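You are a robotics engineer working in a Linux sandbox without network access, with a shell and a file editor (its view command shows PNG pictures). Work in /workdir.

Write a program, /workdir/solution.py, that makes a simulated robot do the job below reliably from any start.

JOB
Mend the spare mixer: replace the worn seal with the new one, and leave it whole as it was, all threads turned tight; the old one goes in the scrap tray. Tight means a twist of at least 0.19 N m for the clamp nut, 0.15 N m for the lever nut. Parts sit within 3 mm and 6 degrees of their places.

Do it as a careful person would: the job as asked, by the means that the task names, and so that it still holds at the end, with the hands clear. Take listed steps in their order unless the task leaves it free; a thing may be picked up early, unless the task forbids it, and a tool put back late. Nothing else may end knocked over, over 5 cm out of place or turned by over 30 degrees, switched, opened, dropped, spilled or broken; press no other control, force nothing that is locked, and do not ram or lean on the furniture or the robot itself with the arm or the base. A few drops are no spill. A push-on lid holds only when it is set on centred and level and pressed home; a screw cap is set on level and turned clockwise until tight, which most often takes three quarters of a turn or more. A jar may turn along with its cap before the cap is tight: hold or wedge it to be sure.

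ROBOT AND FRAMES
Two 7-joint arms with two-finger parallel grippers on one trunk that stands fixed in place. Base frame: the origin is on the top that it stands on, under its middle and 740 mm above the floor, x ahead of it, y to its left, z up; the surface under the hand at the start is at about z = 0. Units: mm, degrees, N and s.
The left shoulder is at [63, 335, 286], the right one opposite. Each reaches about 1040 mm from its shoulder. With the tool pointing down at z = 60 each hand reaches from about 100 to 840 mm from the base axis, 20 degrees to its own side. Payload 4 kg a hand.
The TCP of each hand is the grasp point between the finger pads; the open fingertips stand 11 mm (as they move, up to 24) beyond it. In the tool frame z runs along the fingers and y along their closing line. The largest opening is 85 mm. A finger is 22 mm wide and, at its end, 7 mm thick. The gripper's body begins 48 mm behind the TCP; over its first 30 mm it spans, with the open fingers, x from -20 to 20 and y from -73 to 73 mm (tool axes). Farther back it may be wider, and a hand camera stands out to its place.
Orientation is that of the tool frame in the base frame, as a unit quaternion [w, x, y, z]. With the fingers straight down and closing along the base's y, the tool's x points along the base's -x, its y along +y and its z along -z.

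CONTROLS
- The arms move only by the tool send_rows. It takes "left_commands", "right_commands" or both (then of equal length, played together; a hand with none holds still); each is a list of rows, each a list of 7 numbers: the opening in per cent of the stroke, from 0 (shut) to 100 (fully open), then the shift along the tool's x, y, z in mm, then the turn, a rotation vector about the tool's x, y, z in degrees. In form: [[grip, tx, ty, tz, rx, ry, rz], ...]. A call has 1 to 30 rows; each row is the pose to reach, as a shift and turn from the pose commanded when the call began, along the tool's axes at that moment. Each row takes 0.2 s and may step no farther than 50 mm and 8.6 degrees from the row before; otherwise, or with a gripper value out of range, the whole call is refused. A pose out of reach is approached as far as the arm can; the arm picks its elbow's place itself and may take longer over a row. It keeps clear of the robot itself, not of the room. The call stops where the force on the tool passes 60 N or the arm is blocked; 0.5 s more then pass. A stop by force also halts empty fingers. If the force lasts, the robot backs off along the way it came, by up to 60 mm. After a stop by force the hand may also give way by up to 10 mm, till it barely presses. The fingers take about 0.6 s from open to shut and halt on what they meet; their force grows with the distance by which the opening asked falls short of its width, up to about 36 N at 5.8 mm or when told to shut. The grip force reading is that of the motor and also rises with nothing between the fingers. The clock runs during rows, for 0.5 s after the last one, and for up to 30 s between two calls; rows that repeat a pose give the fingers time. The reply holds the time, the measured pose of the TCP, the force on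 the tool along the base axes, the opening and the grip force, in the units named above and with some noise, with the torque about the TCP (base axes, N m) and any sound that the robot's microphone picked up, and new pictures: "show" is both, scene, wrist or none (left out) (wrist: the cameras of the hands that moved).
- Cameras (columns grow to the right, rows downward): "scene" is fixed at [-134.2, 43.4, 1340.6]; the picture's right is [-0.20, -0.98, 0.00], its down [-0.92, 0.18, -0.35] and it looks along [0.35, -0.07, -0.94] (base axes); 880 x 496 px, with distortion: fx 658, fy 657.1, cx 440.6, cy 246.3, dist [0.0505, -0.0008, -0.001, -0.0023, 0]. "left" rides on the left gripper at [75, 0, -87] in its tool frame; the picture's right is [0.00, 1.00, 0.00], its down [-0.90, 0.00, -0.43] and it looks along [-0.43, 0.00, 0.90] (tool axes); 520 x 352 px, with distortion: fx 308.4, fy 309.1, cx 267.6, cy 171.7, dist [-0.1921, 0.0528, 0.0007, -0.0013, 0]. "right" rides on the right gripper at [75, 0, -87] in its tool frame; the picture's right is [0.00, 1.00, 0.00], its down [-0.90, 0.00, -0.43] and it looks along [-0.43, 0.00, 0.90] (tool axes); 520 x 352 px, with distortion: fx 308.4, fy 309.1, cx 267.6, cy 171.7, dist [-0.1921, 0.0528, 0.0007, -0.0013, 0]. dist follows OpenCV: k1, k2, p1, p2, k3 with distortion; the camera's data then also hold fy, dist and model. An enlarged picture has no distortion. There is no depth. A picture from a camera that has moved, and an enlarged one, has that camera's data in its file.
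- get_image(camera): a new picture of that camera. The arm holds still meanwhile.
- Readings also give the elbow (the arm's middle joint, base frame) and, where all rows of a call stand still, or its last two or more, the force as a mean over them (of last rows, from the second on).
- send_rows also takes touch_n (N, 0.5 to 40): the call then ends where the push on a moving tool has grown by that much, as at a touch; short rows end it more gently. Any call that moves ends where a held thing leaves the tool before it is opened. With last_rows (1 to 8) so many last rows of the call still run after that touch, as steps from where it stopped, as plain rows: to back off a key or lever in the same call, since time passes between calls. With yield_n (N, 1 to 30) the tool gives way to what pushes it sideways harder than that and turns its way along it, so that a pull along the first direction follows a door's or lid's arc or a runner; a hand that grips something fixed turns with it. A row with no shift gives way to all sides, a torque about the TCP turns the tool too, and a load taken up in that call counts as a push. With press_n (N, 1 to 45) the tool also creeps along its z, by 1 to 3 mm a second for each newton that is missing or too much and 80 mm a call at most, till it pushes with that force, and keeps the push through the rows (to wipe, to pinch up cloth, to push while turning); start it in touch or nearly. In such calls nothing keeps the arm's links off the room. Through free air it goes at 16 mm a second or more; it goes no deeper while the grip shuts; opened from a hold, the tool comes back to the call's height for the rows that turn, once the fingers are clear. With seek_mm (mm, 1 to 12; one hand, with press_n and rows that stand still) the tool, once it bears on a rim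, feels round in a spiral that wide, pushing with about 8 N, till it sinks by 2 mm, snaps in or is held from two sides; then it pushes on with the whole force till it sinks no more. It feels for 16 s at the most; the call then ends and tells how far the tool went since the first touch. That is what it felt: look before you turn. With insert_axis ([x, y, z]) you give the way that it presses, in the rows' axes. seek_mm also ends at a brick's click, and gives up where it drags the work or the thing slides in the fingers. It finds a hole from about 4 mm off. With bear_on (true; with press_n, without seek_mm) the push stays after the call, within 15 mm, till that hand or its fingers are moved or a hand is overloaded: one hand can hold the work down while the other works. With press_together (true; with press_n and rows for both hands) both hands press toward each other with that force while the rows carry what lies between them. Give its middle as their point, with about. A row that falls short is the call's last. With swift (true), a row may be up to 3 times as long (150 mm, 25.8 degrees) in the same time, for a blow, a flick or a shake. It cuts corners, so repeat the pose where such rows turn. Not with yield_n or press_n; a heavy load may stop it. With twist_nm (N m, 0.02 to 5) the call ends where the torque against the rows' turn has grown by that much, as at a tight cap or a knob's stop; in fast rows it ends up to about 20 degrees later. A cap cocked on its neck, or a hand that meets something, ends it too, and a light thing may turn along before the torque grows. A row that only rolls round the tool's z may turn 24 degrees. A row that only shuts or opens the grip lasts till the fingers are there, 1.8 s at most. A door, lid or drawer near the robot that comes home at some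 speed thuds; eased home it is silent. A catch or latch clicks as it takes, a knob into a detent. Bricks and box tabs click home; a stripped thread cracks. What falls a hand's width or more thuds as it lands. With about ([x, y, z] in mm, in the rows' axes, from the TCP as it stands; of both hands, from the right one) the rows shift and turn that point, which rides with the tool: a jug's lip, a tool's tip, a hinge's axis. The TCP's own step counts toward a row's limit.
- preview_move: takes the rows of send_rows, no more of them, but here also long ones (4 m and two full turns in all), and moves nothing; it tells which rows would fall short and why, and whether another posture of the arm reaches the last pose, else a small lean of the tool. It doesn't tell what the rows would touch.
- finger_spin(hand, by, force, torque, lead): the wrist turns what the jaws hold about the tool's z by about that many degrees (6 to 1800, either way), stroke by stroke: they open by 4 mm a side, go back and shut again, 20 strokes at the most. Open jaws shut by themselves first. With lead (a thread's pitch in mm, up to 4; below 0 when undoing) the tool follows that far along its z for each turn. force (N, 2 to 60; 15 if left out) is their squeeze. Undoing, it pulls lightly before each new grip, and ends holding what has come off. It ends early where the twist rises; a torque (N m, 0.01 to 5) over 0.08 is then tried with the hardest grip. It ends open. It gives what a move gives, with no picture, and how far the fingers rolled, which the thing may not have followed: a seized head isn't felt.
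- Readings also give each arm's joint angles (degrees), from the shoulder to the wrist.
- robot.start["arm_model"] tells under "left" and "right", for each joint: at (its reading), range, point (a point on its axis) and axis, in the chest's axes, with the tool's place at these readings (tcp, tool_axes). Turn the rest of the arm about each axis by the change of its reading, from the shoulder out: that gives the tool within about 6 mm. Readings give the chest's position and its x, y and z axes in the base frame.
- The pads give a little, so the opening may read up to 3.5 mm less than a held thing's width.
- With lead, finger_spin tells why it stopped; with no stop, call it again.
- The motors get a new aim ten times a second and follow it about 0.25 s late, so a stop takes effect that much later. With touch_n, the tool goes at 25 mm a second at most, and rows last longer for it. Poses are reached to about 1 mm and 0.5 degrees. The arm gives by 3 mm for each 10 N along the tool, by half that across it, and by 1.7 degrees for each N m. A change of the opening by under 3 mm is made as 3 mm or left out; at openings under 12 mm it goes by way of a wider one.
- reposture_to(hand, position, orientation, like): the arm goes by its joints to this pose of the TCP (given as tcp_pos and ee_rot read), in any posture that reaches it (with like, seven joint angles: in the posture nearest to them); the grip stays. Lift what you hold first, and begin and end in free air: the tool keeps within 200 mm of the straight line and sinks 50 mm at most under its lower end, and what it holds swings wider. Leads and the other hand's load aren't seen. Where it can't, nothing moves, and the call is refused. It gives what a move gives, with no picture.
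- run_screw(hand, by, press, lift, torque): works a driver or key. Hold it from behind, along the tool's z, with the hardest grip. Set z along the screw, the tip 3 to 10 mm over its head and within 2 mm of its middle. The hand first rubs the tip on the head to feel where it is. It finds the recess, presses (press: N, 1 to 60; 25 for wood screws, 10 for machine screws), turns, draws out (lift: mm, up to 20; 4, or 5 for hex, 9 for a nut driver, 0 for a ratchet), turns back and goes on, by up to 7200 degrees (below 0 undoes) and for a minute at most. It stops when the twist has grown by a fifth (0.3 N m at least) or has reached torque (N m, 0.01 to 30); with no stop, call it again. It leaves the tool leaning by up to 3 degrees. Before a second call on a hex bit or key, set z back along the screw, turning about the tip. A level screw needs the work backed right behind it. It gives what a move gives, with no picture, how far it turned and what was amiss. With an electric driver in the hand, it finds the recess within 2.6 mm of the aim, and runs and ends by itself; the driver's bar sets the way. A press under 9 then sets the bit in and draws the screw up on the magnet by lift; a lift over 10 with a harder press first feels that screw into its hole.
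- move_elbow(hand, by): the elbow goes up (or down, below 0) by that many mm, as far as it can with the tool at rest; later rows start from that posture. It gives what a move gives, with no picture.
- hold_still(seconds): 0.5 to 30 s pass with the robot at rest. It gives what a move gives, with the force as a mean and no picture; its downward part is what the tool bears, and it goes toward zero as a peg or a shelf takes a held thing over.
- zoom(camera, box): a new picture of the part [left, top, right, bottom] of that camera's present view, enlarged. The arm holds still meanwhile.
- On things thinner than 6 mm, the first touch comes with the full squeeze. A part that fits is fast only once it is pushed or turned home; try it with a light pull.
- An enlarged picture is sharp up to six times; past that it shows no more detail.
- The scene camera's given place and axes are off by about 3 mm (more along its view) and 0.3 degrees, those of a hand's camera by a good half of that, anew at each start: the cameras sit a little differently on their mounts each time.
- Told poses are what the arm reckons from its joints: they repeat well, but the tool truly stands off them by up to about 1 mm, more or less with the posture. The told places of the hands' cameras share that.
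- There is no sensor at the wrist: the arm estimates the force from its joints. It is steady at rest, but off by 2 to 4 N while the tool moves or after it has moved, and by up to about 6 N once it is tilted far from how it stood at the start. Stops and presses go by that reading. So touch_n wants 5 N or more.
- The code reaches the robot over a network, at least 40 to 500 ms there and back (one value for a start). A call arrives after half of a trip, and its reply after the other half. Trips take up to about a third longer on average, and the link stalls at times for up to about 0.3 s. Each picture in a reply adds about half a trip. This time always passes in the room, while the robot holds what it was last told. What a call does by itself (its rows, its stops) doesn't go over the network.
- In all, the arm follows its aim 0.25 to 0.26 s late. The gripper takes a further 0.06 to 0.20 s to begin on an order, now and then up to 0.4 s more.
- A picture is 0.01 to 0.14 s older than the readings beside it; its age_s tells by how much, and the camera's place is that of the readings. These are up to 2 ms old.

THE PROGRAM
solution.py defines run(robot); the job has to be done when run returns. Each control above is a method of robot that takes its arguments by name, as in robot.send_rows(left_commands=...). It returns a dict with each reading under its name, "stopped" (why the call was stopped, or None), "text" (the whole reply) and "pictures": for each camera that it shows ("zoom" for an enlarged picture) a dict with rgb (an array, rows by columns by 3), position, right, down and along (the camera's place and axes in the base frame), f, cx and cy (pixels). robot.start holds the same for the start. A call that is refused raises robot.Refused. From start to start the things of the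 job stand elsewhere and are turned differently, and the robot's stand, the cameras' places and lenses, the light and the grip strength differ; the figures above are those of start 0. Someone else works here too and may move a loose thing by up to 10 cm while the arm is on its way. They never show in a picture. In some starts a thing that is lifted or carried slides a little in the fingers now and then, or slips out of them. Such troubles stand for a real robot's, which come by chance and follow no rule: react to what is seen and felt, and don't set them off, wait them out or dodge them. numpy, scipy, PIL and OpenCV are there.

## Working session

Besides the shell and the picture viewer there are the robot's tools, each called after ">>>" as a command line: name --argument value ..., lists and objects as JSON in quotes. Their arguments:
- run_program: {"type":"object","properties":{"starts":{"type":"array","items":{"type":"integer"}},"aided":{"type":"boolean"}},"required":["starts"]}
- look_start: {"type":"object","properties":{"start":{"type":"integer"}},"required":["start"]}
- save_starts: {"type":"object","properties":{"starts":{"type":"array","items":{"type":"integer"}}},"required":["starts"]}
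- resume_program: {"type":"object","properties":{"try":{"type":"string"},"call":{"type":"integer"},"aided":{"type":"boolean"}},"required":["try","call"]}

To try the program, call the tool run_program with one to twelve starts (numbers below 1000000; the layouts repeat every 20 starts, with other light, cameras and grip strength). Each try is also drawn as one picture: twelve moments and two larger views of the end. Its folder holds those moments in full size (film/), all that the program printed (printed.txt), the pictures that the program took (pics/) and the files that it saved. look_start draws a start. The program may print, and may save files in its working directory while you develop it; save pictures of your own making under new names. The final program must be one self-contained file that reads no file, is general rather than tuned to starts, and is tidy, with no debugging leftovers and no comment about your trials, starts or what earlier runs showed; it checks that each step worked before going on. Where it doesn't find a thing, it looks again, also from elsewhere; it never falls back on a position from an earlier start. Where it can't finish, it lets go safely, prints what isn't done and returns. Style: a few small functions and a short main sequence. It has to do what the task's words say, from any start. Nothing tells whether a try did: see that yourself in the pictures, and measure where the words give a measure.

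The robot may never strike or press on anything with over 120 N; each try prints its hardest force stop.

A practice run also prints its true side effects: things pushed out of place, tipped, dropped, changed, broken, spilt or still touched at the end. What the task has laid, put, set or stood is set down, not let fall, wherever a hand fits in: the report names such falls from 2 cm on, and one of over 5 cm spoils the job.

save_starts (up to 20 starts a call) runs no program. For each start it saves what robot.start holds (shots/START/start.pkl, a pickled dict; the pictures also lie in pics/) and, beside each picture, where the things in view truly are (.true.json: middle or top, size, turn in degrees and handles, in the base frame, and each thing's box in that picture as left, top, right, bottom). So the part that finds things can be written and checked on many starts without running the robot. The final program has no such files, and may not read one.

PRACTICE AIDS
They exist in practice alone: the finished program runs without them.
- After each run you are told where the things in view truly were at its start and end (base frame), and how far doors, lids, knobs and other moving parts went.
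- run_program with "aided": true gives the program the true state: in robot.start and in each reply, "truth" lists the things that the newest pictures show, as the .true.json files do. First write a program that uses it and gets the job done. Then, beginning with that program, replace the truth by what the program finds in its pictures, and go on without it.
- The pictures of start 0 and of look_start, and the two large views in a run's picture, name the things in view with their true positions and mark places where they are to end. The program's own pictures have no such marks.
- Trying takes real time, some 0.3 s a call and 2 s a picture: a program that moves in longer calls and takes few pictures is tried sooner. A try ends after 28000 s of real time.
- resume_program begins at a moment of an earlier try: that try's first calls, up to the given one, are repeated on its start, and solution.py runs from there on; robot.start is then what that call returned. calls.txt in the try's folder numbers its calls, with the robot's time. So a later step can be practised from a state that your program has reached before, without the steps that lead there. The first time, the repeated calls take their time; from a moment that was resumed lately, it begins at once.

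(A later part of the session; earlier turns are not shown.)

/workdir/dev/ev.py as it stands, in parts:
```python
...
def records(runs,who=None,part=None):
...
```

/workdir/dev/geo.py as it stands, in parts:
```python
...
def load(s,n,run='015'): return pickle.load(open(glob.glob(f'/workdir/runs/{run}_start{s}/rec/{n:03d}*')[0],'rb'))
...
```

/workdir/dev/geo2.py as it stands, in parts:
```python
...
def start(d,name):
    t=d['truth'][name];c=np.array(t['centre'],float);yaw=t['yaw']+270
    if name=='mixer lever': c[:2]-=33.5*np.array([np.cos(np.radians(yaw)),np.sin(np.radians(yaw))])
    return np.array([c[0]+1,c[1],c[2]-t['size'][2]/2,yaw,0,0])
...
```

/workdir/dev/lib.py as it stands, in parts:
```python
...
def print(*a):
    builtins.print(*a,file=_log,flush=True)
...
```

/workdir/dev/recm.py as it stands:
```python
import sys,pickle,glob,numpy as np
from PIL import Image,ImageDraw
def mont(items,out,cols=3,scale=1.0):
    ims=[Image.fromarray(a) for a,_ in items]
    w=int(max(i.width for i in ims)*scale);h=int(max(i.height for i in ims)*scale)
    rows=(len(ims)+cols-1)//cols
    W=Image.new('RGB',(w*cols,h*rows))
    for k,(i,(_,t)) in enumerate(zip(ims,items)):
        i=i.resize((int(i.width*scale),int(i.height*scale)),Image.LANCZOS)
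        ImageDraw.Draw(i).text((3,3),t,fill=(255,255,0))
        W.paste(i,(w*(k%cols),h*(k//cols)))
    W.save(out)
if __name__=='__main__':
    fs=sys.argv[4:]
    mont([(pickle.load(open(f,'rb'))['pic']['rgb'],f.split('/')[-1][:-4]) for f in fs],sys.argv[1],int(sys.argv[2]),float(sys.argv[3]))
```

```bash
cd /workdir && cat mk.sh && cat sum.sh && cat dev/hook.py && cat dev/x_drop.py && cat dev/drops.py && cat dev/ev.py && ls dev runs | head -150; nproc
```

```text
#!/bin/sh
# mk.sh [final | RUNDIR "STEP" [extra.py]]
cd /workdir
if [ "$1" = final ]; then cp core.py solution.py; else cat core.py dev/hook.py > solution.py; fi
if [ -n "$2" ]; then f=$(ls runs/$1/state/*" $2.pkl" | head -1); echo "resume from: $f"; echo "_RESUME = '$(base64 -w0 "$f")'" >> solution.py; fi
if [ -n "$3" ]; then cat $3 >> solution.py; fi
python3 -c "import ast;ast.parse(open('solution.py').read())"
#!/bin/sh
cd /workdir; date; for d in runs/$1*; do echo $d $(grep "^==" $d/log.txt | tail -1) $(grep "^END" $d/log.txt | cut -c1-10); grep -E "CAL|^[A-Za-z]*(Error|Trouble|Refused|Slipped)" $d/log.txt | cut -c1-200; done


# ================================================================ dev hook
import zlib as _zl, base64 as _b64, os as _os, pickle as _pk, time as _time, traceback as _tb, sys as _sys
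np.set_printoptions(precision=1, suppress=True, linewidth=220)
_LOG = open('log.txt', 'a'); _TR = {}; _S = dict(n=0, t=0, pic=None, seen=set(), job=None)
_NAMES = {'lever': 'mixer lever', 'cover': 'chrome cover', 'cartridge': 'mixer cartridge', 'mixer': 'lever nut'}
def _log(*a): print(*a, file=_LOG, flush=True)
def _true(name):
    t = _TR.get(_NAMES.get(name, name))
    if not t: return None
    c = np.array(t['centre'], float); yaw = t['yaw'] + 270
    if name == 'lever': c[:2] -= 33.5 * unit(yaw)[:2]
    return np.array([c[0], c[1], c[2] - t['size'][2] / 2, yaw, t['tilt']])
def _inject(name, k):
    """_S['drop'] = number of held, free rows still to go before the fingers let go"""
    job = _S['job']
    if name != 'send_rows' or _S.get('drop') is None or not job.arm.holding or len(k) > 2: return False
    if _sys._getframe(3).f_code.co_name in ('close_on', 'unscrew', 'screw_on', 'release'): return False
    key = f'{job.arm.side}_commands'; rows = k[key]
    if _S['drop'] >= len(rows): _S['drop'] -= len(rows); return False
    i = _S.pop('drop'); w = (job.arm.reading('opening') + 5) / 0.85
    k[key] = rows[:i] + [[w] + row[1:] for row in rows[i:i + 2]]
    return True
class _Robot:
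    def __init__(s, r): s.r = r; s.start = r.start; s.Refused = r.Refused; s.note(r.start)
    def note(s, r):
        for t in r.get('truth') or []:
            if 'centre' in t: _TR[t['name']] = t
    def __getattr__(s, name):
        def call(**k):
            fake = _inject(name, k)
            r = getattr(s.r, name)(**k)
            if fake: r = dict(r, stopped='INJECTED: the held thing left the tool')
            _S['n'] += 1; s.note(r); _S['t'] = r.get('time_s', _S['t'])
            h = k.get('hand') or k.get('camera') or ('left' if 'left_commands' in k else 'right')
            extra = [l for l in r['text'].split('\n') if not l.startswith(('left_', 'right_', 'chest', 'time_s', 'stopped in', 'stops so', 'camera', 'picture'))]
            extra = [l for l in extra if l.startswith('heard') or name == 'finger_spin' or 'seek_mm' in k or l[:40] not in _S['seen']]
            _S['seen'].update(l[:40] for l in extra)
            if name in ('get_image', 'zoom'):
                _S['pic'] = dict(n=_S['n'], pic=list(r['pictures'].values())[0], truth=dict(_TR), finds=[], seen=[t['name'] for t in r.get('truth') or []])
            elif name != 'preview_move':
                lim = {a: b for a, b in k.items() if a not in ('left_commands', 'right_commands', 'show', 'hand', 'position', 'orientation', 'like')}
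                _log(f"[{_S['n']}] t={_S['t']} {_sys._getframe(2).f_code.co_name} {h[0]} {name if name != 'send_rows' else ''}{lim or ''} p={r[h + '_tcp_pos']} F={r[h + '_ft_force']} Mz={r[h + '_moment'][2]} w={r[h + '_opening']} gf={r[h + '_finger_force']} j={[int(v) for v in r[h + '_joint angles']]} {('STOP ' + r['stopped'][:90]) if r['stopped'] else ''}")
            for l in extra: _log('   >>', l[:300])
            return r
        return call
_find = View.find
def _find2(self, part, guess, reach, tries=3):
    t = _time.time(); fits = _find(self, part, guess, reach, tries); score, pose = fits[0]
    who = _sys._getframe(1).f_code.co_name; rec = _S['pic']; arm = _S['job'].arm; world = pose.copy()
    if who == 'measure_hold':
        p, H = arm.measured(); world[:3] = p + H @ pose[:3]; world[3] += bearing(H[:, 0])
    tr = _true(part.name); err = ''
    if tr is not None: err = f"err={world[:3] - tr[:3]} {wrap(world[3] - tr[3], part.period) if part.period else 0:.1f} tilt={tr[4]}"
    _log(f"  FIND {rec['n']} {who} {part.name} {[round(float(f[0]), 2) for f in fits[:3]]} {pose} {err} {_time.time() - t:.1f}s")
    rec['finds'].append(dict(who=who, part=part.name, guess=guess, reach=reach, tries=tries, fits=fits, eye=self.eye, axes=self.axes, true=tr, hand=arm.measured(), mount=arm.mount, side=arm.side))
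    _os.makedirs('rec', exist_ok=True); _pk.dump(rec, open(f"rec/{rec['n']:03d}.pkl", 'wb'))
    return fits
View.find = _find2
def _parts(): return {p.name: p for p in globals().values() if isinstance(p, Part)}
def _pack(v):
    if isinstance(v, Part): return ('PART', v.name)
    if isinstance(v, Arm): return ('ARM', v.side)
    if isinstance(v, dict): return ('DICT', [(_pack(a), _pack(b)) for a, b in v.items()])
    if isinstance(v, list): return [_pack(x) for x in v]
    return v
def _unpack(v, job):
    if isinstance(v, tuple) and len(v) == 2 and isinstance(v[0], str):
        if v[0] == 'PART': return _parts()[v[1]]
        if v[0] == 'ARM': return getattr(job, v[1])
        if v[0] == 'DICT': return {_unpack(a, job): _unpack(b, job) for a, b in v[1]}
    if isinstance(v, list): return [_unpack(x, job) for x in v]
    return v
def _save(job, key):
    st = dict(key=key, n=_S['n'], t=_S['t'], truth=dict(_TR), job={k: _pack(v) for k, v in vars(job).items() if k not in ('robot', 'left', 'right')}, arms={})
    for a in (job.left, job.right):
        d = {k: _pack(v) for k, v in vars(a).items() if k not in ('robot', 'reply', 'picture')}
        d['reply'] = {k: v for k, v in a.reply.items() if k not in ('pictures', 'truth', 'arm_model')}
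        d['picture'] = dict(a.picture, rgb=np.zeros(a.picture['rgb'].shape, np.uint8)); st['arms'][a.side] = d
    _os.makedirs('state', exist_ok=True); open(f"state/{_S['n']:03d} {key}.pkl", 'wb').write(_zl.compress(_pk.dumps(st)))
def _restore(job, st):
    _S['n'], _S['t'] = st['n'], st['t']; _TR.update(st['truth'])
    for k, v in st['job'].items(): setattr(job, k, _unpack(v, job))
    for side, d in st['arms'].items():
        for k, v in d.items(): setattr(getattr(job, side), k, v if k in ('reply', 'picture') else _unpack(v, job))
def _trace(name):
    f = getattr(Job, name)
    def g(self, *a, **k):
        _S['job'] = self; key = ' '.join([name, *(getattr(x, 'name', '') for x in a)]).strip(); top = not _S.get('depth')
        if top and _S.get('resume'):
            if key != _S['resume']['key']: return
            _restore(self, _S.pop('resume'))
        if top: _save(self, key)
        _log('==', key, f"t={_S['t']} call={_S['n']}"); _S['depth'] = _S.get('depth', 0) + 1
        try: r = f(self, *a, **k)
        finally: _S['depth'] -= 1
        if name == 'calibrate': _log('  CAL', self.arm.side, self.axis, self.arm.mount)
        return r
    setattr(Job, name, g)
for _n in ('survey', 'calibrate', 'take_off', 'park', 'scrap', 'pick', 'put_on', 'screw_on', 'recover', 'stand_up'):
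    if hasattr(Job, _n): _trace(_n)
_run = run
def run(robot):
    if '_RESUME' in globals():
        _S['resume'] = st = _pk.loads(_zl.decompress(_b64.b64decode(_RESUME))); start = dict(robot.start)
        start.update({'arm_model': {s: {'point': np.zeros((7, 3))} for s in ('left', 'right')}, 'chest position': [0, 0, 0], 'pictures': {'left': None, 'right': None}})
    r = _Robot(robot)
    if '_RESUME' in globals(): r.start = start
    try: _run(r)
    except Exception:
        _log('FAILED', _tb.format_exc()[-900:]); print('FAILED', _tb.format_exc().strip().split('\n')[-1])
        r.get_image(camera='left'); r.get_image(camera='scene')
    _log('END', _S['t'], {n: _true(n) for n in ('lever nut', 'lever', 'cover', 'clamp nut', 'cartridge', 'new seal', 'worn seal')})

def _run(robot):
    rng = np.random.default_rng(int(robot.start['pictures']['left']['rgb'].sum()))
    job = Job(robot); job.survey(); arm = job.arm
    last = rng.choice([1, 2, 3, 3, 4, 4, 5, 5])
    for i, part in enumerate((LEVER_NUT, LEVER, COVER, CLAMP_NUT, CARTRIDGE, WORN_SEAL)):
        job.take_off(part)
        if i == last:
            arm.to(job.axis + rng.normal(0, 1.5, 2)).run(); _S['drop'] = 0; arm.to(z=arm.place[2] + 2)
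        else:
            _S['drop'] = int(rng.integers(1, 9))
        try:
            arm.run()
            job.park(part) if i < 5 else job.scrap()
        except Slipped:
            p0 = arm.place; arm.let_go(); arm.path = arm.path[:1]; job.loose.pop(part, None)
            arm.to(z=300, width=OPEN).run(); robot.hold_still(seconds=2)
            def shot(tag, *a):
                arm.look(*a); rec = _S['pic']; rec.update(tag=tag, part=part.name, mount=arm.measured()[1] @ arm.mount, axis=job.axis, hand=arm.measured())
                _pk.dump(rec, open(f"rec/d{rec['n']:03d}.pkl", 'wb'))
            shot('wide'); name = _NAMES.get(part.name, part.name)
            if name not in _S['pic']['seen']: robot.get_image(camera='scene')
            t = _TR[name]; c = np.array(t['centre'])
            _log('DROP', part.name, 'from', p0, 'to', c, 'moved', round(apart(c, p0)), 'offaxis', round(apart(c, job.axis)), 'tilt', t['tilt'], 'yaw', t['yaw'], t['foot_top_z'], 'seen', name in _S['pic']['seen'])
            if 280 < apart(c, arm.shoulder) < 660 and c[2] > 0 and c[0] < job.axis[0] + 170:
                h = arm.easy(c)
                arm.to(c, 300, h).run(); shot('wide')
                arm.to(c, max(215, c[2] + 90), h).run(); shot('wide'); shot('zoom', c, 55)
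                arm.to(z=300).run()
            if apart(c, job.axis) < 45 and c[2] > 70: break
            job.clutter += [c[:2] + 25 * unit(a)[:2] for a in range(0, 360, 60)]
        if i == last: break
from ev import *
NAMES={'lever': 'mixer lever', 'cover': 'chrome cover', 'cartridge': 'mixer cartridge'}
def drops(part=None,tag=None,runs='021'):
    for f in sorted(glob.glob(f'/workdir/runs/{runs}*/rec/d*.pkl')):
        d=pickle.load(open(f,'rb'))
        if (part and d['part'] not in part) or (tag and d['tag']!=tag): continue
        d['id']=f.split('/')[-3][-2:]+'/'+f[-7:-4];d['t']=d['truth'][NAMES.get(d['part'],d['part'])]
        yield d
if __name__=='__main__':
    it=[(d['pic']['rgb'][:,84:436],f"{d['id']} {d['part']} {d['t']['tilt']}") for d in drops(tag='zoom') if d['t']['tilt']>2 or d['part'] in('cartridge',)]
    mont(it,'/tmp/m.png',6,0.74)
import sys;sys.path[:0]=['/workdir','/workdir/dev']
import core
from core import *
import pickle,glob,time
from recm import mont
np.set_printoptions(precision=1,suppress=True,linewidth=200)
def parts(): return {p.name:p for p in vars(core).values() if isinstance(p,Part)}
def records(runs,who=None,part=None):
    for f in sorted(sum((glob.glob(f'/workdir/runs/{r}*/rec/*.pkl') for r in runs.split(',')),[])):
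        d=pickle.load(open(f,'rb'))
        for k in d.get('finds',[]):
            if (who is None or k['who'] in who) and (part is None or k['part'] in part):
                k=dict(k);k['id']=f.split('/')[-3].replace('_start',':')+'/'+f[-7:-4];k['pic']=d['pic'];k['truth']=d['truth']
                v=View(d['pic'],np.zeros(3));v.eye,v.axes=k['eye'],k['axes'];k['view']=v
                t=k['true']
                if t is not None:
                    t=np.r_[t[:4],0,0]
                    if k['who']=='measure_hold':
                        p,H=k['hand'];t[:3]=(t[:3]-p)@H;t[3]=wrap(t[3]-bearing(H[:,0]))
                k['t']=t
                yield k
def draw(view,model,pose,im=None,colour=(0,255,0)):
    im=view.rgb.copy() if im is None else im
    R=axes_of(np.array(pose,float));P=model[0]@R.T+pose[:3]
    u,v,ok=view.pixels(P);ok&=((model[2]@R.T)*(view.eye-P)).sum(1)>=0
    for a,b in zip(u[ok],v[ok]): im[max(0,int(round(b))-0):int(round(b))+2,max(0,int(round(a))-0):int(round(a))+2]=colour
    return im
def edges(view):
    im=view.rgb.copy();im[view.gaps.min(0)==0]=(0,200,255);return im
dev:
__pycache__
aided.py
core_020.py
drops.py
e1.py
e2.py
e3.py
e4.py
ev.py
geo.py
geo2.py
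hold.py
hook.py
lib.py
p.sh
recm.py
vis.py
x_drop.py

runs:
002_start1
003_start2
004_start3
005_start0
006_start0
007_start0
008_start0
009_start0
010_start0
011_start0
012_start0
013_start0
014_start0
015_start17
015_start5
016_start17
017_start21
017_start25
017_start28
017_start30
018_start21
018_start25
018_start28
018_start30
019_start42
019_start43
020_start44
020_start45
020_start46
020_start47
020_start49
020_start51
020_start52
020_start53
021_start60
021_start61
021_start62
021_start63
021_start64
021_start66
021_start68
021_start70
021_start74
021_start75
021_start76
021_start77
2
```

```bash
cd /workdir && sed -n 300,410p core.py
```

```text
        """The heading that leaves the wrist in the middle of its range."""
        return bearing(place[:2] - self.shoulder[:2])

    def to(self, xy=None, z=None, heading=None, width=None, pace=35, roll=23):
        _, place, heading0, lean0 = self.path[-1]
        start = place + turn(heading0 * UP) @ turn(lean0) @ self.offset
        goal = np.array([*(start if xy is None else xy)[:2], start[2] if z is None else z])
        swing = 0 if heading is None else heading - heading0
        self.width = self.width if width is None else min(width, OPEN)
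        if self.level.any() or np.linalg.norm(goal - start) > 0.015 * abs(swing):
            roll = min(roll, 7.4)  # only a pure roll may be fast
        count = int(np.ceil(max(1, np.linalg.norm(goal - start) / pace, abs(swing) / roll,
                                np.linalg.norm(self.level - lean0) / 4)))
        for share in np.arange(1, count + 1) / count:
            way, lean = heading0 + share * swing, lean0 + share * (self.level - lean0)
            place = start + share * (goal - start) - turn(way * UP) @ turn(lean) @ self.offset
            self.path.append((self.width, place, way, lean))
        return self

    def run(self, **limits):
        """Drives the planned way. Tells whether a touch or a twist ended it early."""
        ahead, self.path = self.path[1:], self.path[:1]
        while ahead:
            _, origin, heading0, lean0 = self.path[0]
            steps, ahead = ahead[:30], ahead[30:]
            tool = turn(heading0 * UP) @ turn(lean0) @ FLIP
            rolling = np.abs(np.diff([heading0] + [step[2] for step in steps])).max() > 7.5
            rows = []
            for width, place, heading, lean in steps:
                spin = Rotation.from_matrix(tool.T @ turn(heading * UP) @ turn(lean) @ FLIP).as_rotvec(degrees=True)
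                if rolling or abs(heading - heading0) > 175:
                    spin = (heading0 - heading) * UP
                rows.append([float(v) for v in (100 * width / OPEN, *((place - origin) @ tool), *spin)])
            self.reply = self.robot.send_rows(**{f"{self.side}_commands": rows}, show="none", **limits)
            stopped = self.reply["stopped"]
            if stopped or np.linalg.norm(self.measured()[0] - place) > 15:
                self.believe(*self.measured(), self.easy(place))
                if stopped and "held thing" in stopped:
                    raise Slipped(stopped)
                if not (stopped and limits):
                    raise Trouble(f"the {self.side} arm did not get there: {stopped or 'it fell short'}")
                return True
            axes = tool @ turn(spin) @ FLIP
            if not limits:  # readings are a little off, but sums of steps drift
                seen, seen_axes = self.measured()
                place, axes = (place + seen) / 2, Rotation.from_matrix([axes, seen_axes]).mean().as_matrix()
            self.believe(place, axes, heading)
        return False

    def press(self, force, **how):
        """Pushes straight down with a force, till the hand sinks no more."""
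        rows = [[100 * self.width / OPEN, 0, 0, 0, 0, 0, 0]] * 8
        self.reply = self.robot.send_rows(**{f"{self.side}_commands": rows}, show="none", press_n=force, **how)
        self.believe(*self.measured(), self.heading)

    def straighten(self, place):
        """Goes by the joints to a place in free air, elbow up and wrist in the middle of its range."""
        heading = self.easy(place)
        x, y, z, w = Rotation.from_matrix(turn(heading * UP) @ FLIP).as_quat()
        self.reply = self.robot.reposture_to(
            hand=self.side, position=[float(v) for v in place], orientation=[float(v) for v in (w, x, y, z)],
            like=[float(-self.sign * heading), 30, 0, 90, 0, 60, 0])
        self.believe(*self.measured(), heading)

    def look(self, point=None, half=45):
        """A picture from the hand's camera: all of it, or enlarged to `half` mm about a point."""
        place, axes = self.measured()
        if point is None:
            return View(self.robot.get_image(camera=self.side)["pictures"][self.side], axes @ self.mount)
        told = self.picture
        sight = self.start[0] + self.start[1] @ axes.T @ (point - place) - told["position"]
        x, y, depth = (sight @ told[name] for name in ("right", "down", "along"))
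        rows, columns = told["rgb"].shape[:2]
        size = np.clip(half * told["f"] / depth, 30, rows / 2) * np.array([columns / rows, 1])
        middle = np.clip(np.array([x, y]) * told["f"] / depth + [told["cx"], told["cy"]], size, [columns, rows] - size)
        box = [int(v) for v in (*(middle - size), *(middle + size))]
        return View(self.robot.zoom(camera=self.side, box=box)["pictures"]["zoom"], axes @ self.mount)


def room(part, places, heading, obstacles):
    """The gap between the obstacles (x, y, radius, top) and an open hand that stands over the part at these places."""
    jaw = part.width / 2 + 8
    discs = [(0, side * y, radius, part.grip + z) for side in (1, -1)
             for y, radius, z in ((jaw + 3, 11, -fingertips(part.width)), (jaw + 18, 18, 15), (55, 22, 48))]
    discs += [(0, 0, part.width / 2, 0), (0, 0, 45, part.grip + 48), (75, 0, 32, part.grip + 62)]
    discs += [(-x, 0, 12, 0) for x in (40, 60, 80) if part is LEVER]
    gaps = np.full(len(places), np.inf)
    for x, y, radius, bottom in discs:
        centres = places + x * unit(heading) + y * unit(heading + 90)
        gap = np.linalg.norm(centres[:, None, :2] - obstacles[:, :2], axis=2) - obstacles[:, 2] - radius
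        gap[obstacles[:, 3] + 5 < centres[:, 2:] + bottom] = np.inf
        gaps = np.minimum(gaps, gap.min(1))
    return gaps


# ---------------------------------------------------------------- the job

LOOKOUTS = [(330, -130, 360), (430, 100, 330), (430, 300, 330), (370, -210, 330), (250, -30, 330), (260, -220, 340)]
RESTS = {"left": (400, 450, 380), "right": (300, -620, 380)}


class Job:
    def __init__(self, robot):
        self.robot = robot
        self.left, self.right = Arm(robot, "left"), Arm(robot, "right")
        self.arm = self.left
        self.axes = {}     # the mixer's axis, as each arm reckons it
        self.spout = 0     # the direction of the spout and the lever
        self.top = 182     # the height of what stands on the mixer
        self.loose = {}    # the poses of the things on the table
        self.held_yaw = 0  # the held part's yaw against the hand's heading
```

```bash
cd /workdir && grep -E "^==|FIND|seek|STOP|>>" runs/020_start44/log.txt | cut -c1-210 | head -150
```

```text
== survey t=0 call=0
   >> left joints allow a turn about the tool's z of: [180.0, -200.0]
   >> taken
  FIND 4 spot mixer [0.77, 0.77, 0.77] [ 280.7 -118.7  167.     0.     0.     0. ] err=[1.7 1.3 0.5] 0.0 tilt=0.0 1.6s
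   >> 2.61 times; it has an f, cx and cy of its own
  FIND 5 spot mixer [0.76, 0.76, 0.76] [ 280.2 -118.7  167.     0.     0.     0. ] err=[1.2 1.3 0.5] 0.0 tilt=0.0 0.3s
  FIND 5 spot new seal [0.44, 0.44, 0.43] [121.7 -14.3  18.  -18.2   0.    0. ] err=[-0.3  1.7 -0.5] 0.8 tilt=0.0 0.8s
   >> 5.60 times; it has an f, cx and cy of its own
  FIND 6 spot new seal [0.82, 0.81, 0.8] [121.5 -14.1  18.  -18.7   0.    0. ] err=[-0.5  1.9 -0.5] 0.3 tilt=0.0 0.5s
  FIND 6 spot scrap tray [0.82, 0.82, 0.82] [349.5   2.5   0.  -10.4   0.    0. ] err=[1.5 0.5 0. ] -89.4 tilt=0.0 1.0s
== calibrate lever nut t=24.9 call=10
   >> 2.79 times; it has an f, cx and cy of its own
  FIND 13 calibrate lever nut [0.81, 0.81, 0.73] [ 277.8 -119.7  167.9    0.     0.     0. ] err=[-1.2  0.3  1.4] 0.0 tilt=0.0 0.2s
   >> 2.80 times; it has an f, cx and cy of its own
  FIND 15 calibrate lever nut [0.89, 0.89, 0.71] [ 281.  -120.2  169.5    0.     0.     0. ] err=[ 2.  -0.2  3. ] 0.0 tilt=0.0 0.2s
   >> 2.82 times; it has an f, cx and cy of its own
  FIND 17 calibrate lever nut [0.91, 0.9, 0.38] [ 280.  -116.4  169.4    0.     0.     0. ] err=[1.  3.6 2.9] 0.0 tilt=0.0 0.2s
   >> 1.96 times; it has an f, cx and cy of its own
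  FIND 19 inspect lever [0.53, 0.5, 0.44] [ 278.8 -118.2  148.1  179.4    0.     0. ] err=[-0.7  1.8  1.1] -0.6 tilt=0.0 0.8s
== take_off lever nut t=39.1 call=19
   >> 2.62 times; it has an f, cx and cy of its own
  FIND 22 inspect lever nut [0.87, 0.87, 0.87] [ 279.3 -118.6  167.5  179.4    0.     0. ] err=[0.3 1.4 1. ] 0.0 tilt=0.0 0.4s
== park lever nut t=132.5 call=46
   >> 3.24 times; it has an f, cx and cy of its own
  FIND 49 measure_hold lever nut [0.83, 0.82, 0.68] [  0.8   1.2 -25.5   3.8  -0.4   2.2] err=[-0.6  1.6 -0.8] 0.0 tilt=1.0 0.2s
  FIND 49 measure_hold lever nut [0.73] [  1.6   1.5 -25.3   3.8   0.5   0. ] err=[ 0.2  1.9 -0.6] 0.0 tilt=1.0 0.1s
[51] t=139.8 set_down l {'touch_n': 6} p=[228.3, 39.0, 25.3] F=[0.1, -0.5, 1.0] Mz=0.04 w=25.2 gf=35.0 j=[94, 43, 50, 129, -61, 37, 3] STOP stopped in row 4 (left hand): the force on the tool changed by as much
== take_off lever t=142.1 call=53
   >> 1.88 times; it has an f, cx and cy of its own
  FIND 56 inspect lever [0.6, 0.59, 0.5] [ 278.  -117.1  147.3  183.7    0.     0. ] err=[-0.5  2.1  1.3] 0.7 tilt=3.0 0.4s
== park lever t=154.0 call=60
   >> 1.95 times; it has an f, cx and cy of its own
  FIND 63 measure_hold lever [0.72, 0.71, 0.7] [ -0.3   1.  -23.4 179.5   0.2  -3.6] err=[0.5 1.3 2.5] 0.0 tilt=3.0 0.4s
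[65] t=162.2 set_down l {'touch_n': 6} p=[351.3, 228.7, 24.5] F=[-1.4, 0.7, 0.1] Mz=-0.14 w=42.4 gf=34.7 j=[54, 44, 53, 130, -60, 41, 44] STOP stopped in row 4 (left hand): the force on the tool changed by as m
== take_off cover t=164.5 call=67
   >> 1.71 times; it has an f, cx and cy of its own
  FIND 70 inspect cover [0.65, 0.65] [ 278.5 -117.1   75.2  179.4    0.     0. ] err=[-0.5  2.9 -0.8] 0.0 tilt=0.0 0.2s
   >> heard: pop
== park cover t=178.8 call=74
   >> 1.55 times; it has an f, cx and cy of its own
  FIND 77 measure_hold cover [0.83, 0.83, 0.51] [  -0.1    1.5  -61.3 -116.1    0.    -0.1] err=[-0.9  1.3 -0.4] 0.0 tilt=0.0 0.3s
  FIND 77 measure_hold cover [0.65] [   0.4    1.4  -60.5 -116.1   -0.1    0. ] err=[-0.4  1.2  0.4] 0.0 tilt=0.0 0.1s
[79] t=187.0 set_down l {'touch_n': 6} p=[279.4, 118.6, 60.3] F=[-0.8, -0.3, 0.5] Mz=0.08 w=55.2 gf=34.5 j=[75, 31, 43, 133, -44, 30, 3] STOP stopped in row 4 (left hand): the force on the tool changed by as mu
== take_off clamp nut t=189.4 call=81
   >> 2.21 times; it has an f, cx and cy of its own
  FIND 84 inspect clamp nut [0.51, 0.51, 0.51] [ 278.5 -117.2   76.6  178.6    0.     0. ] err=[-0.5  2.8 -1.4] -1.4 tilt=0.0 0.3s
== park clamp nut t=247.1 call=102
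  FIND 105 measure_hold clamp nut [0.9, 0.89, 0.77] [ -0.6   0.9 -59.8  -0.5  -0.4  -1. ] err=[-1.2  1.  -0.6] 0.1 tilt=1.0 0.3s
  FIND 105 measure_hold clamp nut [0.49] [ -0.1   0.6 -58.1  -0.5  -1.1   0. ] err=[-0.8  0.7  1.1] 0.0 tilt=1.0 0.1s
[107] t=256.3 set_down l {'touch_n': 6} p=[410.8, 287.9, 59.3] F=[-0.5, -0.8, -2.1] Mz=-0.05 w=43.3 gf=34.7 j=[44, 38, 52, 124, -48, 39, 42] STOP stopped in row 5 (left hand): the force on the tool changed by a
== take_off cartridge t=258.8 call=109
   >> 1.56 times; it has an f, cx and cy of its own
  FIND 112 inspect cartridge [0.63, 0.63, 0.63] [ 279.2 -117.2   94.9  187.     0.     0. ] err=[0.2 1.8 1.4] 4.0 tilt=0.0 0.5s
== park cartridge t=272.2 call=116
   >> 1.11 times; it has an f, cx and cy of its own
  FIND 119 measure_hold cartridge [0.64, 0.63, 0.63] [  -1.     1.3  -41.3 -115.8   -0.1   -0.6] err=[-1.6  0.7 -0.9] -2.3 tilt=0.0 0.5s
  FIND 119 measure_hold cartridge [0.63] [  -0.9    1.4  -40.7 -114.5    0.     0. ] err=[-1.5  0.8 -0.3] -0.9 tilt=0.0 0.1s
[121] t=282.1 set_down l {'touch_n': 6} p=[401.4, 408.0, 40.7] F=[-1.3, -0.2, 0.3] Mz=-0.08 w=35.1 gf=34.5 j=[4, 34, 24, 125, -30, 26, 44] STOP stopped in row 5 (left hand): the force on the tool changed by as 
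== take_off worn seal t=284.9 call=123
   >> 2.23 times; it has an f, cx and cy of its own
  FIND 126 inspect worn seal [0.76, 0.76, 0.76] [ 279.  -117.1   87.   182.3    0.     0. ] err=[-0.   1.9  0.5] -0.7 tilt=0.0 0.3s
== scrap t=297.5 call=130
  FIND 132 spot scrap tray [0.67, 0.67, 0.67] [349.    2.8   0.  -11.    0.    0. ] err=[1.  0.8 0. ] -90.0 tilt=0.0 0.3s
   >> 2.48 times; it has an f, cx and cy of its own
  FIND 135 measure_hold worn seal [0.83, 0.83, 0.83] [  -2.     0.5  -23.4 -113.2    3.6    0.6] err=[ 1.   2.6 -0.2] -1.0 tilt=3.0 0.4s
  FIND 135 measure_hold worn seal [0.81, 0.81, 0.8] [   0.4    0.5  -20.5 -113.3    3.2   -1.4] err=[0.5 0.3 2.7] -1.1 tilt=3.0 0.4s
  FIND 135 measure_hold worn seal [0.79, 0.78, 0.78] [   2.     0.4  -18.3 -112.6    3.3   -2.7] err=[ 0.2 -1.3  4.9] -0.4 tilt=3.0 0.2s
  FIND 135 measure_hold worn seal [0.78, 0.78, 0.76] [   3.6    0.4  -16.3 -112.6    3.2   -3.8] err=[-0.2 -2.8  6.9] -0.4 tilt=3.0 0.2s
  FIND 135 measure_hold worn seal [0.76] [  -2.6    0.6  -24.4 -113.1    3.9    0. ] err=[ 1.2  3.2 -1.2] -0.9 tilt=3.0 0.1s
[137] t=307.2 set_down l {'touch_n': 6} p=[350.2, 0.3, 28.4] F=[-1.3, -0.1, 0.5] Mz=0.08 w=35.1 gf=34.5 j=[30, 45, -25, 103, 24, 39, 31] STOP stopped in row 4 (left hand): the force on the tool changed by as mu
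== pick new seal t=308.8 call=139
  FIND 141 spot new seal [0.65, 0.65, 0.65] [122.1 -13.7  18.  -19.7   0.    0. ] err=[ 0.1  2.3 -0.5] -0.7 tilt=0.0 0.8s
   >> 3.16 times; it has an f, cx and cy of its own
  FIND 142 spot new seal [0.87, 0.87, 0.87] [121.9 -13.4  18.  -18.8   0.    0. ] err=[-0.1  2.6 -0.5] 0.2 tilt=0.0 0.3s
   >> 2.20 times; it has an f, cx and cy of its own
  FIND 145 pick new seal [0.89, 0.89, 0.89] [121.2 -13.8  18.  -18.6   0.    0. ] err=[-0.8  2.2 -0.5] 0.4 tilt=0.0 0.3s
== put_on new seal t=321.4 call=148
   >> 2.46 times; it has an f, cx and cy of its own
  FIND 150 measure_hold new seal [0.8, 0.79, 0.77] [ -0.8   1.5 -25.8  16.3   4.4   2.2] err=[-2.2  2.5 -2.4] -0.3 tilt=4.0 0.3s
  FIND 150 measure_hold new seal [0.82, 0.81, 0.81] [  0.7   1.5 -24.   16.3   4.4   0.5] err=[-0.8  2.1 -0.5] -0.4 tilt=4.0 0.3s
  FIND 150 measure_hold new seal [0.81, 0.81, 0.79] [  2.    1.5 -22.2  16.1   4.4  -1.3] err=[0.5 1.7 1.3] -0.6 tilt=4.0 0.3s
  FIND 150 measure_hold new seal [0.78, 0.78, 0.77] [  3.8   1.5 -20.   16.3   3.8  -2.1] err=[2.1 1.3 3.6] -0.3 tilt=4.0 0.3s
  FIND 150 measure_hold new seal [0.81] [  0.6   1.6 -24.   16.4   4.7   0. ] err=[-0.8  2.2 -0.5] -0.2 tilt=4.0 0.1s
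[152] t=327.9 put_on l {'touch_n': 7} p=[278.3, -117.7, 120.2] F=[-0.9, 0.5, 0.7] Mz=0.04 w=33.6 gf=34.9 j=[56, 35, -8, 94, 2, 47, -47] STOP stopped in row 5 (left hand): the force on the tool changed by as muc
[153] t=329.6 put_on l {'touch_n': 10} p=[278.1, -117.9, 110.5] F=[-3.0, 1.7, 1.7] Mz=0.03 w=33.6 gf=35.0 j=[56, 36, -8, 95, 2, 45, -47] STOP stopped in row 5 (left hand): the force on the tool changed by as mu
   >> 2.22 times; it has an f, cx and cy of its own
  FIND 157 inspect new seal [0.81, 0.81, 0.81] [ 279.2 -117.6   86.   179.3    0.     0. ] err=[ 0.2  2.4 -0.5] -0.7 tilt=0.0 0.2s
== pick cartridge t=333.4 call=157
  FIND 159 spot cartridge [0.61, 0.61, 0.6] [ 400.9  409.2    0.  -110.8    0.     0. ] err=[-1.1  1.2 -0.5] 3.2 tilt=0.0 1.3s
   >> 1.67 times; it has an f, cx and cy of its own
  FIND 160 spot cartridge [0.69, 0.68, 0.68] [ 400.8  408.9    0.  -109.7    0.     0. ] err=[-1.2  0.9 -0.5] 4.3 tilt=0.0 0.4s
   >> 1.54 times; it has an f, cx and cy of its own
  FIND 163 pick cartridge [0.65, 0.65, 0.65] [ 400.8  408.9    0.  -110.8    0.     0. ] err=[-1.2  0.9 -0.5] 3.2 tilt=0.0 0.4s
== put_on cartridge t=348.3 call=166
   >> 1.10 times; it has an f, cx and cy of its own
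  FIND 168 measure_hold cartridge [0.58, 0.57, 0.57] [  -1.9    1.3  -41.  -118.2   -0.2   -0.5] err=[-1.3  3.4 -1.2] 5.7 tilt=0.0 0.4s
  FIND 168 measure_hold cartridge [0.57] [  -1.6    1.4  -40.  -117.7   -0.     0. ] err=[-1.   3.1 -0.1] 6.2 tilt=0.0 0.1s
[170] t=356.9 put_on l {'touch_n': 7} p=[278.9, -120.4, 138.8] F=[-1.2, 0.5, 0.6] Mz=0.16 w=34.9 gf=34.6 j=[45, 39, -31, 89, 23, 57, -20] STOP stopped in row 5 (left hand): the force on the tool changed by as m
[171] t=358.1 put_on l {'touch_n': 10} p=[279.2, -120.5, 138.7] F=[-1.4, 0.4, 0.7] Mz=0.04 w=34.9 gf=34.6 j=[45, 39, -31, 88, 23, 58, -20] STOP stopped in row 3 (left hand): the force on the tool changed by as 
[172] t=369.7 put_on l {'press_n': 10, 'seek_mm': 5} p=[277.3, -118.7, 133.1] F=[0.3, 0.9, 1.5] Mz=-0.07 w=34.9 gf=34.0 j=[46, 39, -29, 90, 23, 56, -23] STOP stopped in row 8 (left hand): it sank and bears agai
   >> left joints allow a turn about the tool's z of: [230.0, -210.0]
   >> the left tool went since the first touch: [-2.0, 1.4, -5.6]
  FIND 176 inspect cartridge [0.62, 0.62, 0.61] [ 278.9 -118.    93.9  174.9    0.     0. ] err=[-0.1  2.   0.4] -2.1 tilt=0.0 0.4s
== pick clamp nut t=373.7 call=176
  FIND 178 spot clamp nut [0.8, 0.8, 0.8] [410.2 289.6   0.   -0.7   0.    0. ] err=[-0.8  1.6  0. ] 0.3 tilt=0.0 0.6s
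   >> 3.06 times; it has an f, cx and cy of its own
  FIND 179 spot clamp nut [0.65, 0.65, 0.65] [409.9 289.3   0.   -1.1   0.    0. ] err=[-1.1  1.3  0. ] -0.1 tilt=0.0 0.2s
   >> 1.83 times; it has an f, cx and cy of its own
  FIND 182 pick clamp nut [0.64, 0.64, 0.61] [410.1 289.7   0.   -2.2   0.    0. ] err=[-0.9  1.7  0. ] -1.2 tilt=0.0 0.2s
== put_on clamp nut t=386.3 call=185
  FIND 187 measure_hold clamp nut [0.89, 0.89, 0.82] [  0.7   1.1 -59.5   0.1  -0.1  -0.9] err=[-1.3  0.6 -0.6] -0.6 tilt=0.0 0.3s
  FIND 187 measure_hold clamp nut [0.64] [  0.9   1.3 -58.4  -0.3   0.3   0. ] err=[-1.1  0.8  0.5] -1.0 tilt=0.0 0.1s
[189] t=398.3 put_on l {'touch_n': 7} p=[278.1, -120.5, 140.8] F=[0.2, -1.1, -2.6] Mz=0.08 w=43.3 gf=34.4 j=[52, 37, -19, 89, 14, 56, -101] STOP stopped in row 27 (left hand): the force on the tool changed by a
== screw_on clamp nut t=398.3 call=189
[214] t=455.4 screw_on l {'twist_nm': 0.5} p=[281.4, -118.8, 137.3] F=[1.7, -1.8, -0.3] Mz=0.17 w=43.3 gf=27.3 j=[100, 50, 68, 91, -49, 72, -48] STOP stopped in row 2 (left hand): the torque grew by the amount 
[215] t=468.0 g l finger_spin{'by': 45, 'force': 60, 'lead': 1.5, 'torque': 0.3} p=[281.2, -118.9, 137.5] F=[-0.1, -0.6, 1.0] Mz=0.02 w=64.8 gf=0.1 j=[100, 50, 67, 91, -48, 71, -49] STOP the twist at the wrist 
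   >> fingers rolled: 0.0
   >> strokes: 2
   >> stopped: the twist at the wrist rose to the torque asked for
   >> 2.19 times; it has an f, cx and cy of its own
  FIND 219 inspect clamp nut [0.6, 0.6, 0.48] [ 278.5 -117.1   76.6  206.6    0.     0. ] err=[-0.5  2.9 -1.4] 1.6 tilt=0.0 0.2s
== pick cover t=473.6 call=219
  FIND 221 spot cover [0.64, 0.64, 0.64] [ 279.   119.3    0.  -116.5    0.     0. ] err=[-1.   2.3  0. ] 0.0 tilt=0.0 0.6s
   >> 2.40 times; it has an f, cx and cy of its own
  FIND 222 spot cover [0.74, 0.74, 0.74] [ 278.4  119.6    0.  -116.5    0.     0. ] err=[-1.6  2.6  0. ] 0.0 tilt=0.0 0.2s
   >> 1.43 times; it has an f, cx and cy of its own
  FIND 225 pick cover [0.68, 0.68, 0.68] [ 279.   119.7    0.  -116.5    0.     0. ] err=[-1.   2.7  0. ] 0.0 tilt=0.0 0.3s
== put_on cover t=485.8 call=228
  FIND 230 measure_hold cover [0.8, 0.8, 0.79] [ -0.9   0.7 -60.8 -75.   -0.2   0.1] err=[-0.7  2.6 -0.1] 0.0 tilt=0.0 0.3s
  FIND 230 measure_hold cover [0.7] [ -0.4   0.8 -60.2 -75.   -0.1   0. ] err=[-0.4  2.2  0.5] 0.0 tilt=0.0 0.1s
[232] t=493.9 put_on l {'touch_n': 7} p=[278.7, -119.0, 196.8] F=[0.3, 0.3, -0.9] Mz=0.01 w=54.7 gf=34.7 j=[63, 31, 0, 85, 0, 63, 0] STOP stopped in row 13 (left hand): the force on the tool changed by as much 
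[233] t=498.1 put_on l {'touch_n': 10} p=[278.1, -118.6, 137.4] F=[-3.6, 1.0, 3.3] Mz=-0.06 w=54.7 gf=34.6 j=[63, 35, 0, 90, 0, 54, 0] STOP stopped in row 18 (left hand): the force on the tool changed by as muc
   >> heard: snap
   >> 1.70 times; it has an f, cx and cy of its own
  FIND 238 inspect cover [0.61, 0.61] [ 278.6 -117.1   75.3  179.4    0.     0. ] err=[-0.4  2.9 -0.7] 0.0 tilt=0.0 0.2s
== pick lever t=505.7 call=238
  FIND 240 spot lever [0.63, 0.62, 0.61] [350.1 230.2   0.  179.    0.    0. ] err=[-0.4  1.8  0. ] -0.0 tilt=0.0 1.1s
   >> 3.56 times; it has an f, cx and cy of its own
  FIND 241 spot lever [0.58, 0.58, 0.55] [349.7 230.1   0.  176.4   0.    0. ] err=[-0.8  1.6  0. ] -2.6 tilt=0.0 0.4s
   >> 1.76 times; it has an f, cx and cy of its own
  FIND 244 pick lever [0.57, 0.57, 0.57] [349.4 229.7   0.  179.4   0.    0. ] err=[-1.1  1.3  0. ] 0.4 tilt=0.0 0.3s
== put_on lever t=518.6 call=247
   >> 1.97 times; it has an f, cx and cy of its own
  FIND 249 measure_hold lever [0.73, 0.72, 0.59] [  0.7   1.1 -24.5 179.8  -0.   -1.2] err=[-0.2  0.7  0.7] -0.7 tilt=0.0 0.4s
  FIND 249 measure_hold lever [0.67] [ -0.5   1.1 -25.7 180.   -0.3   0. ] err=[-1.4  0.7 -0.5] -0.4 tilt=0.0 0.1s
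[251] t=527.3 put_on l {'touch_n': 7} p=[279.1, -120.3, 172.9] F=[-0.9, -0.2, 2.4] Mz=0.06 w=42.4 gf=34.8 j=[69, 32, 8, 87, -4, 60, -59] STOP stopped in row 11 (left hand): the force on the tool changed by as m
   >> 1.87 times; it has an f, cx and cy of its own
  FIND 255 inspect lever [0.6, 0.6, 0.49] [ 278.3 -118.2  147.5  180.     0.     0. ] err=[-0.2  2.4  1.5] 1.0 tilt=3.0 0.2s
== pick lever nut t=531.4 call=255
  FIND 257 spot lever nut [0.92, 0.92, 0.92] [230.5  40.3   0.    3.1   0.    0. ] err=[ 0.5  2.3 -0.5] 0.0 tilt=0.0 0.5s
```

View /workdir/start0/pics/000_scene.png

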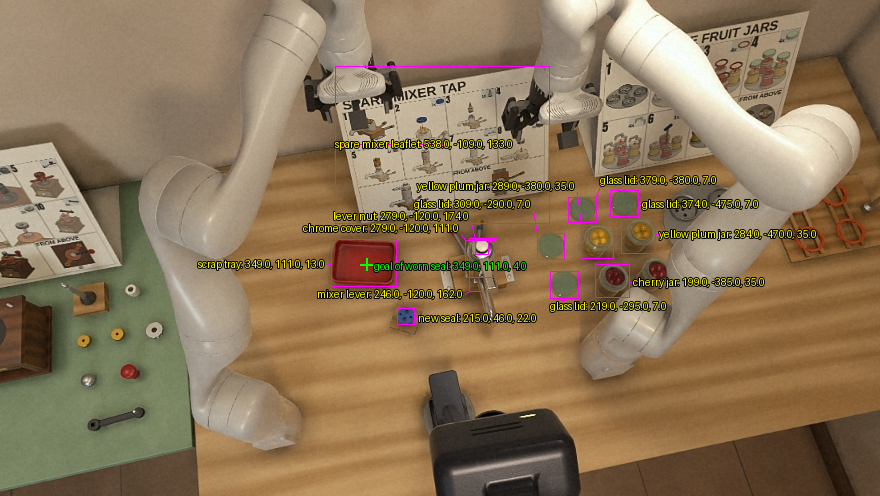

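```bash
cd /workdir && grep -h ">> heard" runs/019*/log.txt runs/020*/log.txt runs/021*/log.txt | sort | uniq -c; grep -h -E ">> (stopped|fingers rolled|strokes)" runs/019*/log.txt runs/020*/log.txt | sort | uniq -c; python3 - <<'E'
import pickle,zlib,glob,sys
sys.path[:0]=['/workdir']
f=sorted(glob.glob('runs/020_start44/state/*'))[-1]
st=pickle.loads(zlib.decompress(open(f,'rb').read()))
print(list(st['arms']['left']['reply'].keys()))
s=pickle.load(open(sorted(glob.glob('shots/*/start.pkl'))[0],'rb'))
print(s['arm_model']['left']['range'])
E
grep -B1 "heard: snap" runs/020*/log.txt | grep -v heard | cut -c1-140 | grep -v "^--"; grep -E "FIND.*cover" runs/020_start53/log.txt | tail -4 | cut -c1-160; tail -1 runs/020_start53/log.txt; grep -h "^END" runs/020_start4[457]/log.txt runs/020_start5[12]/log.txt | cut -c1-400
```

```text
     20    >> heard: pop
      6    >> heard: snap
     28    >> heard: thud
      5    >> heard: thud, thud
      1    >> heard: thud, thud, thud
      6    >> fingers rolled: 0.0
      1    >> fingers rolled: 1.0
      1    >> fingers rolled: 10.0
      3    >> fingers rolled: 2.0
      2    >> fingers rolled: 8.0
     13    >> stopped: the twist at the wrist rose to the torque asked for
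     13    >> strokes: 2
['stopped', 'text', 'time_s', 'left_tcp_pos', 'left_ee_rot', 'left_ft_force', 'left_moment', 'left_opening', 'left_finger_force', 'left_joint angles', 'left_elbow', 'right_tcp_pos', 'right_ee_rot', 'right_ft_force', 'right_moment', 'right_opening', 'right_finger_force', 'right_joint angles', 'right_elbow', "left joints allow a turn about the tool's z of", 'chest position', 'chest axes']
[[-175.0, 175.0], [-126.0, 126.0], [-175.0, 175.0], [2.0, 145.0], [-175.0, 175.0], [-117.0, 117.0], [-175.0, 175.0]]
runs/020_start44/log.txt-[234] t=500.1 put_on l {'touch_n': 25} p=[278.2, -118.6, 136.1] F=[-6.3, 8.3, 22.1] Mz=-0.14 w=54.7 gf=34.5 j=[63, 
runs/020_start45/log.txt-[236] t=592.1 put_on l {'touch_n': 25} p=[378.0, -120.6, 134.3] F=[-7.3, 10.4, 20.2] Mz=-0.16 w=54.7 gf=33.5 j=[47,
runs/020_start47/log.txt-[238] t=504.0 put_on l {'touch_n': 25} p=[379.1, -119.5, 135.5] F=[-5.5, 8.8, 23.6] Mz=0.1 w=54.2 gf=37.9 j=[49, 42
runs/020_start51/log.txt-[237] t=571.6 put_on l {'touch_n': 25} p=[278.4, -119.0, 135.8] F=[-0.7, 1.6, -1.4] Mz=0.09 w=54.8 gf=36.1 j=[61, 3
runs/020_start52/log.txt-[233] t=484.2 put_on l {'touch_n': 25} p=[379.4, -119.3, 136.4] F=[-7.8, 7.7, 20.4] Mz=-0.05 w=54.4 gf=37.0 j=[53, 
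  FIND 77 measure_hold cover [0.6] [  -2.1   -1.6  -60.6 -118.7    0.4    0. ] err=[-0.5 -0.8  1.3] 0.0 tilt=0.0 0.1s
  FIND 234 spot cover [0.63, 0.63, 0.63] [ 361.8  389.6    0.  -119.1    0.     0. ] err=[-0.2 -1.4  0. ] 0.0 tilt=0.0 0.7s
  FIND 235 spot cover [0.79, 0.79, 0.79] [ 361.7  389.5    0.  -119.1    0.     0. ] err=[-0.3 -1.5  0. ] 0.0 tilt=0.0 0.2s
  FIND 238 pick cover [0.02, 0.02, 0.02] [ 368.7  384.2    0.  -119.1    0.     0. ] err=[-79.3 -10.8   0. ] 0.0 tilt=0.0 0.2s
END 574.5 {'lever nut': array([349. , 241. ,   0.5, 359. ,   0. ]), 'lever': array([400.5, 311.8,   0. , 178. ,   0. ]), 'cover': array([448., 395.,   0., 244.,   0.]), 'clamp nut': array([279., -70.,  78., 389.,   0.]), 'cartridge': array([279. , -69. ,  93.5, 182. ,   0. ]), 'new seal': array([280. , -69. ,  86.5, 180. ,   0. ]), 'worn seal': array([366. , 102. ,   4.5, 249. ,   0. ])}
END 673.8 {'lever nut': array([ 279. , -119. ,  166.5,  428. ,    0. ]), 'lever': array([ 280.5, -119. ,  147. ,  180. ,    0. ]), 'cover': array([ 279., -120.,   76.,  221.,    0.]), 'clamp nut': array([ 279., -120.,   78.,  385.,    0.]), 'cartridge': array([ 280. , -119. ,   93.5,  180. ,    0. ]), 'new seal': array([ 279. , -120. ,   86.5,  178. ,    0. ]), 'worn seal': array([349. ,   0. ,   
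END 790.4 {'lever nut': array([ 379. , -120. ,  166.5,  442. ,    0. ]), 'lever': array([ 380.5, -121.2,  147. ,  178. ,    0. ]), 'cover': array([ 379., -120.,   76.,  231.,    0.]), 'clamp nut': array([ 379., -120.,   78.,  335.,    0.]), 'cartridge': array([ 379. , -120. ,   93.5,  179. ,    0. ]), 'new seal': array([ 379. , -120. ,   86.5,  179. ,    0. ]), 'worn seal': array([469. ,  70. ,   
END 677.0 {'lever nut': array([ 379. , -120. ,  166.5,  443. ,    0. ]), 'lever': array([ 379.5, -120.2,  147. ,  178. ,    0. ]), 'cover': array([ 379., -120.,   76.,  216.,    0.]), 'clamp nut': array([ 379., -120.,   78.,  155.,    0.]), 'cartridge': array([ 379. , -120. ,   93.5,  179. ,    0. ]), 'new seal': array([ 379. , -120. ,   86.5,  177. ,    0. ]), 'worn seal': array([442. , 127. ,   
END 757.5 {'lever nut': array([ 279. , -120. ,  166.5,  415. ,    0. ]), 'lever': array([ 279.5, -119.6,  147. ,  179. ,    0. ]), 'cover': array([ 279., -120.,   76.,  191.,    0.]), 'clamp nut': array([ 279., -120.,   78.,  445.,    0.]), 'cartridge': array([ 279. , -120. ,   93.5,  179. ,    0. ]), 'new seal': array([ 279. , -120. ,   86.5,  176. ,    0. ]), 'worn seal': array([335. ,  74. ,   
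END 658.2 {'lever nut': array([ 379. , -119. ,  166.5,  442. ,    0. ]), 'lever': array([ 380.5, -119.6,  147. ,  179. ,    0. ]), 'cover': array([ 379., -120.,   76.,  215.,    0.]), 'clamp nut': array([ 379., -120.,   78.,  335.,    0.]), 'cartridge': array([ 379. , -119. ,   93.5,  180. ,    0. ]), 'new seal': array([ 379. , -120. ,   86.5,  178. ,    0. ]), 'worn seal': array([451. , 119. ,   
```

```bash
cd /workdir && python3 - <<'E'
import sys;sys.path[:0]=['/workdir/dev']
from ev import *
it=[]
for k in records('020_start44,020_start45',who=['pick','inspect','measure_hold'],part=['cartridge']):
    if it and it[-1][1]==k['id']: continue
    it.append((k['pic']['rgb'][:,84:436],k['id']))
mont(it[:8],'/tmp/m.png',4,0.9)
E
```

```text
(no output)
```

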